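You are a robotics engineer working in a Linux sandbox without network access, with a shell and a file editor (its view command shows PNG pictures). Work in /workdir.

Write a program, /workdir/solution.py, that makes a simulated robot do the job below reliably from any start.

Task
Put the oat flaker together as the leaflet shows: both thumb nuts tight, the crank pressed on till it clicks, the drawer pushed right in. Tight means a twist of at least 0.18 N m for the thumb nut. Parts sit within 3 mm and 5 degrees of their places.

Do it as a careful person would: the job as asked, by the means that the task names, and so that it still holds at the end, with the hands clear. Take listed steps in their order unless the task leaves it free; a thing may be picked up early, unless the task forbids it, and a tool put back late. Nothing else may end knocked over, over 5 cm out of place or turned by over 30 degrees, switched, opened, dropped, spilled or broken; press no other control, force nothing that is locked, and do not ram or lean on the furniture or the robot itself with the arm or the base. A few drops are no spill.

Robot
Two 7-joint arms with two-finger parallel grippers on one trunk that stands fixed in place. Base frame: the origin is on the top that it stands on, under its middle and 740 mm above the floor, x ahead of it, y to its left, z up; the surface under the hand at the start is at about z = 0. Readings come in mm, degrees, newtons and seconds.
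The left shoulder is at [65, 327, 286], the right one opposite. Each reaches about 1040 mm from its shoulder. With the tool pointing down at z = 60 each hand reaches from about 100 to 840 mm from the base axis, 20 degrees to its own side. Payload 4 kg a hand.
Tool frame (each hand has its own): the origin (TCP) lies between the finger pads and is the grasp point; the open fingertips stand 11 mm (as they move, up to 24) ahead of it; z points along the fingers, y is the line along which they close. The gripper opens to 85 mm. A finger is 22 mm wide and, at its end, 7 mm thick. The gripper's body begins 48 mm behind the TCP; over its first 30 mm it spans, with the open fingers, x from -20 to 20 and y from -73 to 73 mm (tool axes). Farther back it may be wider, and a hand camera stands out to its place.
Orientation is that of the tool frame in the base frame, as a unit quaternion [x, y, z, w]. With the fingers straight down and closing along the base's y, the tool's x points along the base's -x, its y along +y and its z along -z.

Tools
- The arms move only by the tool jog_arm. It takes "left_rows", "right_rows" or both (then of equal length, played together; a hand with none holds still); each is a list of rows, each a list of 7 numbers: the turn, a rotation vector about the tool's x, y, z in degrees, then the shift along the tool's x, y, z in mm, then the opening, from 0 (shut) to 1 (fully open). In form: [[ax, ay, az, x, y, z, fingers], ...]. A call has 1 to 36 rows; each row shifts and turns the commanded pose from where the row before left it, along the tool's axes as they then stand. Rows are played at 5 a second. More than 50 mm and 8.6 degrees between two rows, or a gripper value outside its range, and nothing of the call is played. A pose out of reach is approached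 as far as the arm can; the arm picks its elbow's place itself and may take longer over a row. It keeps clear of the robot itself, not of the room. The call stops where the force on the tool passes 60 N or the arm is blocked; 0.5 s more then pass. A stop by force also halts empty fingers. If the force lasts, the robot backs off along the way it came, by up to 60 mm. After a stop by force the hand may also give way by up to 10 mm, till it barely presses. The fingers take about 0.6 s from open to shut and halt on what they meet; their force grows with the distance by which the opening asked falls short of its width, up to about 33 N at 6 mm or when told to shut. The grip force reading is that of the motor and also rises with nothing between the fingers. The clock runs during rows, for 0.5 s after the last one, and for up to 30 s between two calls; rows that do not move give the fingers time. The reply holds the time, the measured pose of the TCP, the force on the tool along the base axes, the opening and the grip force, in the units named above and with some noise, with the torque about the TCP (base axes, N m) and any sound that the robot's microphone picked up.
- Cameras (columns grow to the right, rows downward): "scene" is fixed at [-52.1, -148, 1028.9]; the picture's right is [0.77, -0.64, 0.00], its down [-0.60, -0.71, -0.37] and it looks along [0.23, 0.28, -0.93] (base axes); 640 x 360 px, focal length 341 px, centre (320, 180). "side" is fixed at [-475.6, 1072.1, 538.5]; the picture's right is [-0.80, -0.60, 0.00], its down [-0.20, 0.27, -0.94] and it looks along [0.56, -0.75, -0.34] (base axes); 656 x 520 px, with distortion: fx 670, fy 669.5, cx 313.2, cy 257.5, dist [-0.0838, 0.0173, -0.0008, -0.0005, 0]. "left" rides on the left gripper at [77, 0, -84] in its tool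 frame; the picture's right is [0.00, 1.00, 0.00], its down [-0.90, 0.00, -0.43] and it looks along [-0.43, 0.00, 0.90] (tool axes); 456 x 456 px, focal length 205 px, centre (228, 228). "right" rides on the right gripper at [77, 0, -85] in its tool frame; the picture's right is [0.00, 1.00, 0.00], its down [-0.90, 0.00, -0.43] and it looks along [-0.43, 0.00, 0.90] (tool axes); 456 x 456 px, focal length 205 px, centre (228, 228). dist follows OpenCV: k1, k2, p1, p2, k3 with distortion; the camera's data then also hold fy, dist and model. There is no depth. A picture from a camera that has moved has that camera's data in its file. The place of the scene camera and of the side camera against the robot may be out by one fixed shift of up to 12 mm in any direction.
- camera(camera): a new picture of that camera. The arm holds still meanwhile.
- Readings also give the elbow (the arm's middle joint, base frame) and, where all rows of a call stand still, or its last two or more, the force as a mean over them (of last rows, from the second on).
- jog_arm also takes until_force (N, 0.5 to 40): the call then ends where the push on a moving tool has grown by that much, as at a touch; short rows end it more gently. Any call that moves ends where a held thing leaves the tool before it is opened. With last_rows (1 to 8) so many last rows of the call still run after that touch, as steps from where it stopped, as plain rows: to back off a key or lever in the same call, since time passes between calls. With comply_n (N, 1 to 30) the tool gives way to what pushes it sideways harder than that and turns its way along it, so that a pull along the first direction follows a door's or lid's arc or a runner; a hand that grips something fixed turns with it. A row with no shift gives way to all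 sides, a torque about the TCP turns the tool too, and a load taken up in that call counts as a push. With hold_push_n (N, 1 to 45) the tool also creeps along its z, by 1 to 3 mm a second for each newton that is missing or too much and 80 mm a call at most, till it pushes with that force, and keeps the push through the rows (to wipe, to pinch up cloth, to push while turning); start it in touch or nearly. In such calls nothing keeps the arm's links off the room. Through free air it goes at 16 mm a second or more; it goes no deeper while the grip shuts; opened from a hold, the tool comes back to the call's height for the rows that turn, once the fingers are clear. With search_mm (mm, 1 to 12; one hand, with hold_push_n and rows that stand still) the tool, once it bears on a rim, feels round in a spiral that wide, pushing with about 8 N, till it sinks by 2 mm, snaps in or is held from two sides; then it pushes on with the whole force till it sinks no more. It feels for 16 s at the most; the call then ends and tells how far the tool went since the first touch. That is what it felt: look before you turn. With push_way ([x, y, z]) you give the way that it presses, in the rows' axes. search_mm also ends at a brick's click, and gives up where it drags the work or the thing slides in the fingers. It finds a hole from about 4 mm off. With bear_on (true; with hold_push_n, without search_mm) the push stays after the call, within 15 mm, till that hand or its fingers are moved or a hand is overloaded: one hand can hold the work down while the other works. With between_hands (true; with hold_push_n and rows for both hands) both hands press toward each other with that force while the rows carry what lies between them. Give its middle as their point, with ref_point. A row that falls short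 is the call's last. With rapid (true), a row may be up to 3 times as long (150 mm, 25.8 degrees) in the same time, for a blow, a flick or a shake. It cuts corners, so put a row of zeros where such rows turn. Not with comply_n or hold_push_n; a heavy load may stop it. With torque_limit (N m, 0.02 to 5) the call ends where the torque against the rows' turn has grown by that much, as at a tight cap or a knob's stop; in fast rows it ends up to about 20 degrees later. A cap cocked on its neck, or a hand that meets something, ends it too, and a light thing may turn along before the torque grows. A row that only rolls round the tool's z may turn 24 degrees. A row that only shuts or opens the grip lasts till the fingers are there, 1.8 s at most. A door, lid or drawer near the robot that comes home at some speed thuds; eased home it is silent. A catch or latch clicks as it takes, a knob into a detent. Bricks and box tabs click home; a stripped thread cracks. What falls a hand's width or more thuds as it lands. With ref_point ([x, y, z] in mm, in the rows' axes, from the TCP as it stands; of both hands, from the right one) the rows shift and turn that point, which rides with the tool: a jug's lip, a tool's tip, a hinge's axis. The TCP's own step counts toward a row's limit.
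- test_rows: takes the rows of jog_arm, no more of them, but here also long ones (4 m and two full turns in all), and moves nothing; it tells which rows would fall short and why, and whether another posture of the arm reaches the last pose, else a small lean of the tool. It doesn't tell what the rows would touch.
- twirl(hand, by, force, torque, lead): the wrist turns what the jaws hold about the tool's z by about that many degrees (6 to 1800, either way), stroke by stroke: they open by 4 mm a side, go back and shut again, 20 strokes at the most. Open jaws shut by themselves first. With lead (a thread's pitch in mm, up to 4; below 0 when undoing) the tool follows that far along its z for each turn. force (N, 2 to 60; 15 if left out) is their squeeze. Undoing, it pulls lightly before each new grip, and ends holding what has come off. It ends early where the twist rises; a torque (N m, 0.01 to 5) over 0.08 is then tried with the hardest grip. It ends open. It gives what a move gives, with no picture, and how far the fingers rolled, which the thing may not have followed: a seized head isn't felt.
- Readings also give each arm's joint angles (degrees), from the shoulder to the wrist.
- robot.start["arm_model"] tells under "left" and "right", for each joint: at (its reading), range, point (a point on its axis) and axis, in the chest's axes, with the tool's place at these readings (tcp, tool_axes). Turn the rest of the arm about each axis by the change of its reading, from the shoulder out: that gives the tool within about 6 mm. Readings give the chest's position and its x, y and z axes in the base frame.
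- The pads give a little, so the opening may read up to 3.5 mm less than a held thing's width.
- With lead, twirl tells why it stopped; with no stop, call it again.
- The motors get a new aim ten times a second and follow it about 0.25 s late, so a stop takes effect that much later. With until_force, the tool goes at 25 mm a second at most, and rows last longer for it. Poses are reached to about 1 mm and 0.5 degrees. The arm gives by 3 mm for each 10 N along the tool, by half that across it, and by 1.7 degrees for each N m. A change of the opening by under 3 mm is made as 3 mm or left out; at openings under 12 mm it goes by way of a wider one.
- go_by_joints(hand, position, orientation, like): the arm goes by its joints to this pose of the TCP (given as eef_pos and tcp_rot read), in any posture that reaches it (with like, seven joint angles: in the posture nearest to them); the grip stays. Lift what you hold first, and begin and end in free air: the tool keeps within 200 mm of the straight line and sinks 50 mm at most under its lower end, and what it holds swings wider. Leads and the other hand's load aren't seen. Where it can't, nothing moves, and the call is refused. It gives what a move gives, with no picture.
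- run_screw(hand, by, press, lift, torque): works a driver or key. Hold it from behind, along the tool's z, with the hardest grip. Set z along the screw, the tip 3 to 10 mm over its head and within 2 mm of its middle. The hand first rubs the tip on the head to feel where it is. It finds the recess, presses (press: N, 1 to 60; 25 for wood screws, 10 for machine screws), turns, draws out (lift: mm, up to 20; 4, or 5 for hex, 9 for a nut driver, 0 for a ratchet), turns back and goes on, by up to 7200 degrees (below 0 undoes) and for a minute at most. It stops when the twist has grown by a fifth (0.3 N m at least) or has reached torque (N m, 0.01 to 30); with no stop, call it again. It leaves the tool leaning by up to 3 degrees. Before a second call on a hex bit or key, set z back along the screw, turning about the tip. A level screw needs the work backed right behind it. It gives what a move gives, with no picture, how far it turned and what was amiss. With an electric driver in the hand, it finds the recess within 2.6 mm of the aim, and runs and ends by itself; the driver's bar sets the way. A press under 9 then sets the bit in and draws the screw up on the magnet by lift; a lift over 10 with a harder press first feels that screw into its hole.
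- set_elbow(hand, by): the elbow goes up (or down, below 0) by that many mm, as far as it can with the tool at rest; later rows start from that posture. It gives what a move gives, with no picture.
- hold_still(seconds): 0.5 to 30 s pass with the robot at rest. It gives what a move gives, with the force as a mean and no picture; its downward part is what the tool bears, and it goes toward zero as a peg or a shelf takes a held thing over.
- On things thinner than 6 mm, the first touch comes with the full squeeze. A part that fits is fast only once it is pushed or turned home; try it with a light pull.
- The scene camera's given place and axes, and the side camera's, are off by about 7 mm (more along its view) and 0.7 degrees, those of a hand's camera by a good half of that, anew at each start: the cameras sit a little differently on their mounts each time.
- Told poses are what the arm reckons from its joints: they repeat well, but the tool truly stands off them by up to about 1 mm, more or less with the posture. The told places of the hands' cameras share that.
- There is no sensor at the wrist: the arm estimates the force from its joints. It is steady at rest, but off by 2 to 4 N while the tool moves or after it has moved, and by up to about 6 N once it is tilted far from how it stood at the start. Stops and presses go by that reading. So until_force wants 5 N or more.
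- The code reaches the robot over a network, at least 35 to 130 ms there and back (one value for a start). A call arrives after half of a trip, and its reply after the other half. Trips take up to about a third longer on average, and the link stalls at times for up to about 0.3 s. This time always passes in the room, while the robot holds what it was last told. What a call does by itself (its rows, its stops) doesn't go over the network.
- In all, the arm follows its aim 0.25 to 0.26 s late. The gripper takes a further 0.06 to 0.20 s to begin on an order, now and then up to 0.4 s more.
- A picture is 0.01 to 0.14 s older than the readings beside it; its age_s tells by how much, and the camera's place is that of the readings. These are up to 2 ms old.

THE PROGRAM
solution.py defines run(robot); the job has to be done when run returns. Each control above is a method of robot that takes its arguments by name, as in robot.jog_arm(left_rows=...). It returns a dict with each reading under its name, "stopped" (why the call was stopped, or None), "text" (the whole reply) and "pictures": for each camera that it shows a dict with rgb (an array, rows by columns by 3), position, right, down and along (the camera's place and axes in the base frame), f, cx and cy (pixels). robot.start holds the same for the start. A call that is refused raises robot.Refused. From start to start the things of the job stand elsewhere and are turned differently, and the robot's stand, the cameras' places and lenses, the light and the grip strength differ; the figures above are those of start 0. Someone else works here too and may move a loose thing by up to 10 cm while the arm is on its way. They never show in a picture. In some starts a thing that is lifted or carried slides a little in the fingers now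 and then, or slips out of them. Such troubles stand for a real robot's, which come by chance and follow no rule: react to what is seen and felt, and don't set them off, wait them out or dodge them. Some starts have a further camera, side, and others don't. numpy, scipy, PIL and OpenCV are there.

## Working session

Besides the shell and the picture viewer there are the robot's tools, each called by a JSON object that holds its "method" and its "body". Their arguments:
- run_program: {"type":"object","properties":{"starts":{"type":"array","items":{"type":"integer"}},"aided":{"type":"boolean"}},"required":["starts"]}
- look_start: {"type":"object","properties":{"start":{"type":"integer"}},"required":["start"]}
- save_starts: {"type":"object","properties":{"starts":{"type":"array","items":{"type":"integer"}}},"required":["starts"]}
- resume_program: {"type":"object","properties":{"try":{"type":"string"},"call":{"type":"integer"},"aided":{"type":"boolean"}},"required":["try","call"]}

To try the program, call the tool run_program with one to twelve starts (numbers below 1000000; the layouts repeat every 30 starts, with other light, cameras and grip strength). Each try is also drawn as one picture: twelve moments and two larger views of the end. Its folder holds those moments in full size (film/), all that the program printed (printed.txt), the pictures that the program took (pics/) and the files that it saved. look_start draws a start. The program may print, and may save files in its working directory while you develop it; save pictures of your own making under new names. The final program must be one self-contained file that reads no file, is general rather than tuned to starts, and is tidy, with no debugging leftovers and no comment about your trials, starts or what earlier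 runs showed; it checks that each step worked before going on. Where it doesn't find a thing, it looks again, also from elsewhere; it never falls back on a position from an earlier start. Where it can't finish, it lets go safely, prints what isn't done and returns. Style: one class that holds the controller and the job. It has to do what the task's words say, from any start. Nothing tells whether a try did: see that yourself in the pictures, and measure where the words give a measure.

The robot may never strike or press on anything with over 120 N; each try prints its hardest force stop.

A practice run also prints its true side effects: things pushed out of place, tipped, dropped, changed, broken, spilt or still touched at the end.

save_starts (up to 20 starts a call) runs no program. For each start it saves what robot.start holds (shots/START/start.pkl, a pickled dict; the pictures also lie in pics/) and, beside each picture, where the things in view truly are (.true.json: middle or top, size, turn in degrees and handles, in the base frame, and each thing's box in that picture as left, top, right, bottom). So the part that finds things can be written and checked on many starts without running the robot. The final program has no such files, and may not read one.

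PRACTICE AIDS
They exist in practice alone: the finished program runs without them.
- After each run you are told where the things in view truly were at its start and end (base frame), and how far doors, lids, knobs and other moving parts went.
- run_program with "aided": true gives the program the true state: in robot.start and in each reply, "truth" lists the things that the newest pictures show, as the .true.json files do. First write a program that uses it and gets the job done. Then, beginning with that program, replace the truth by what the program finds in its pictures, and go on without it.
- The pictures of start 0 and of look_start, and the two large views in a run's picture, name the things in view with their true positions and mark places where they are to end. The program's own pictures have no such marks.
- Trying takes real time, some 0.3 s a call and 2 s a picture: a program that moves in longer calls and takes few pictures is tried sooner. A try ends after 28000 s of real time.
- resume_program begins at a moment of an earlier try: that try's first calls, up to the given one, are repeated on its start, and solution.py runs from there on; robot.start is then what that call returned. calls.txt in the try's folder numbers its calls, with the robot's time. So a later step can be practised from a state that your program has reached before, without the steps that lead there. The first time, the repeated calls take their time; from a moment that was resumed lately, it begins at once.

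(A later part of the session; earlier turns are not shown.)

View /workdir/runs/053_start336/film.png

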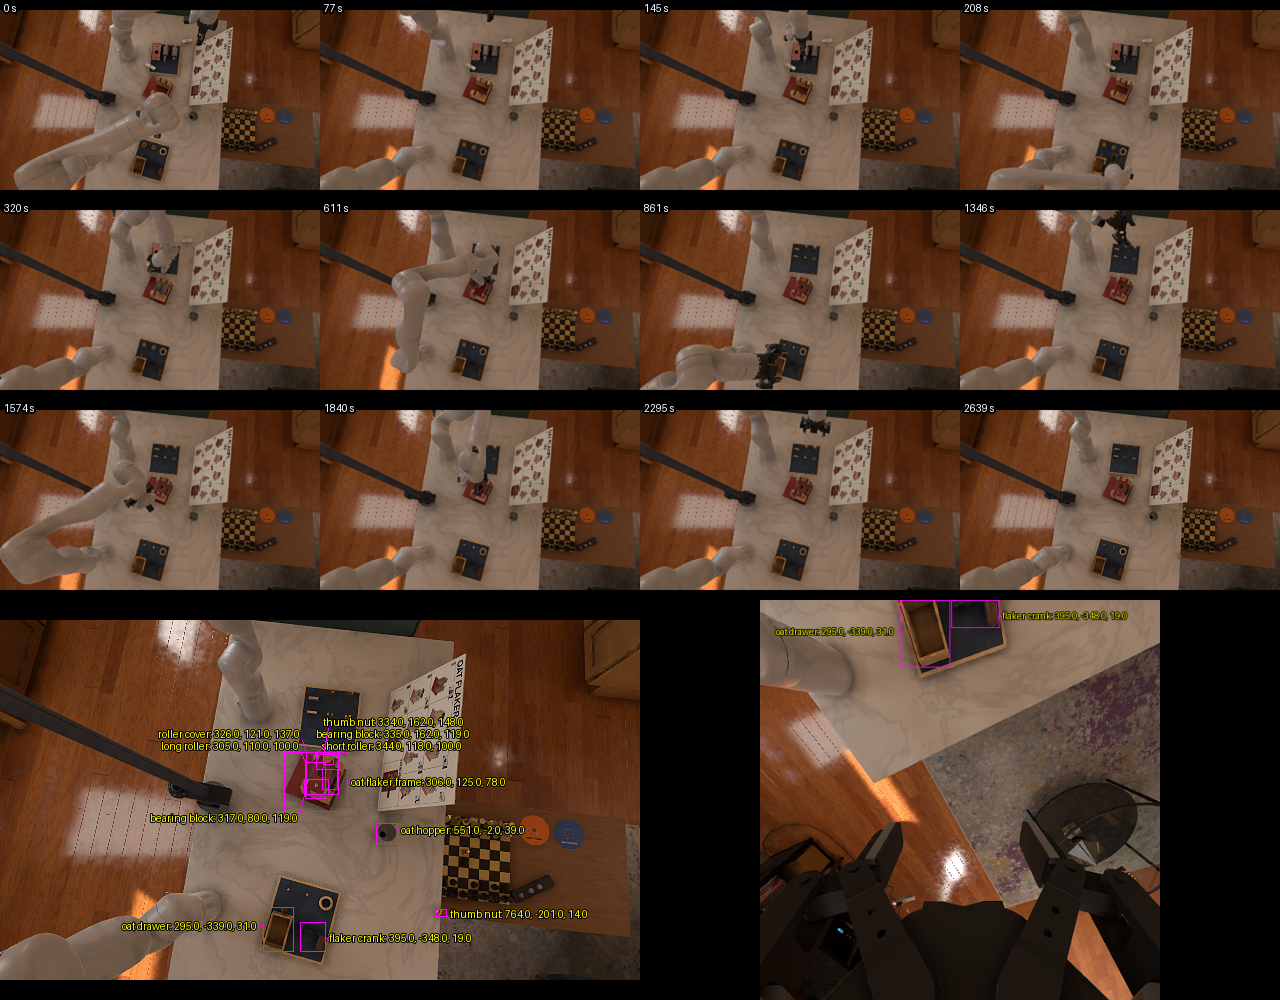

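```bash
cd /workdir && cmp solution.py tmp/final_v6.py && echo same_as_tested && python3 -c "import ast;t=ast.parse(open('solution.py').read());print([ (type(n).__name__,getattr(n,'name','')) for n in t.body if isinstance(n,(ast.ClassDef,)) or getattr(n,'name','')=='run'])" && wc -l solution.py && (grep -nE "truth|open\(|imwrite|pickle|np\.load|np\.save" solution.py || echo no_file_or_truth_use)
```

```text
same_as_tested
[('ClassDef', 'Trouble'), ('ClassDef', 'FlakerAssembly'), ('FunctionDef', 'run')]
2041 solution.py
552:def is_open(view, uv):
567:    keep = is_open(view, uv) & (depth > 25) & (np.linalg.norm(run, axis=1) > 0.25 * view.f / depth)
794:    showing = [view for view in views if project(view, point)[1] > 60 and is_open(view, project(view, point)[0])]
814:        pixels.append(sample(view.image, uv[None])[0, is_open(view, uv)])
```

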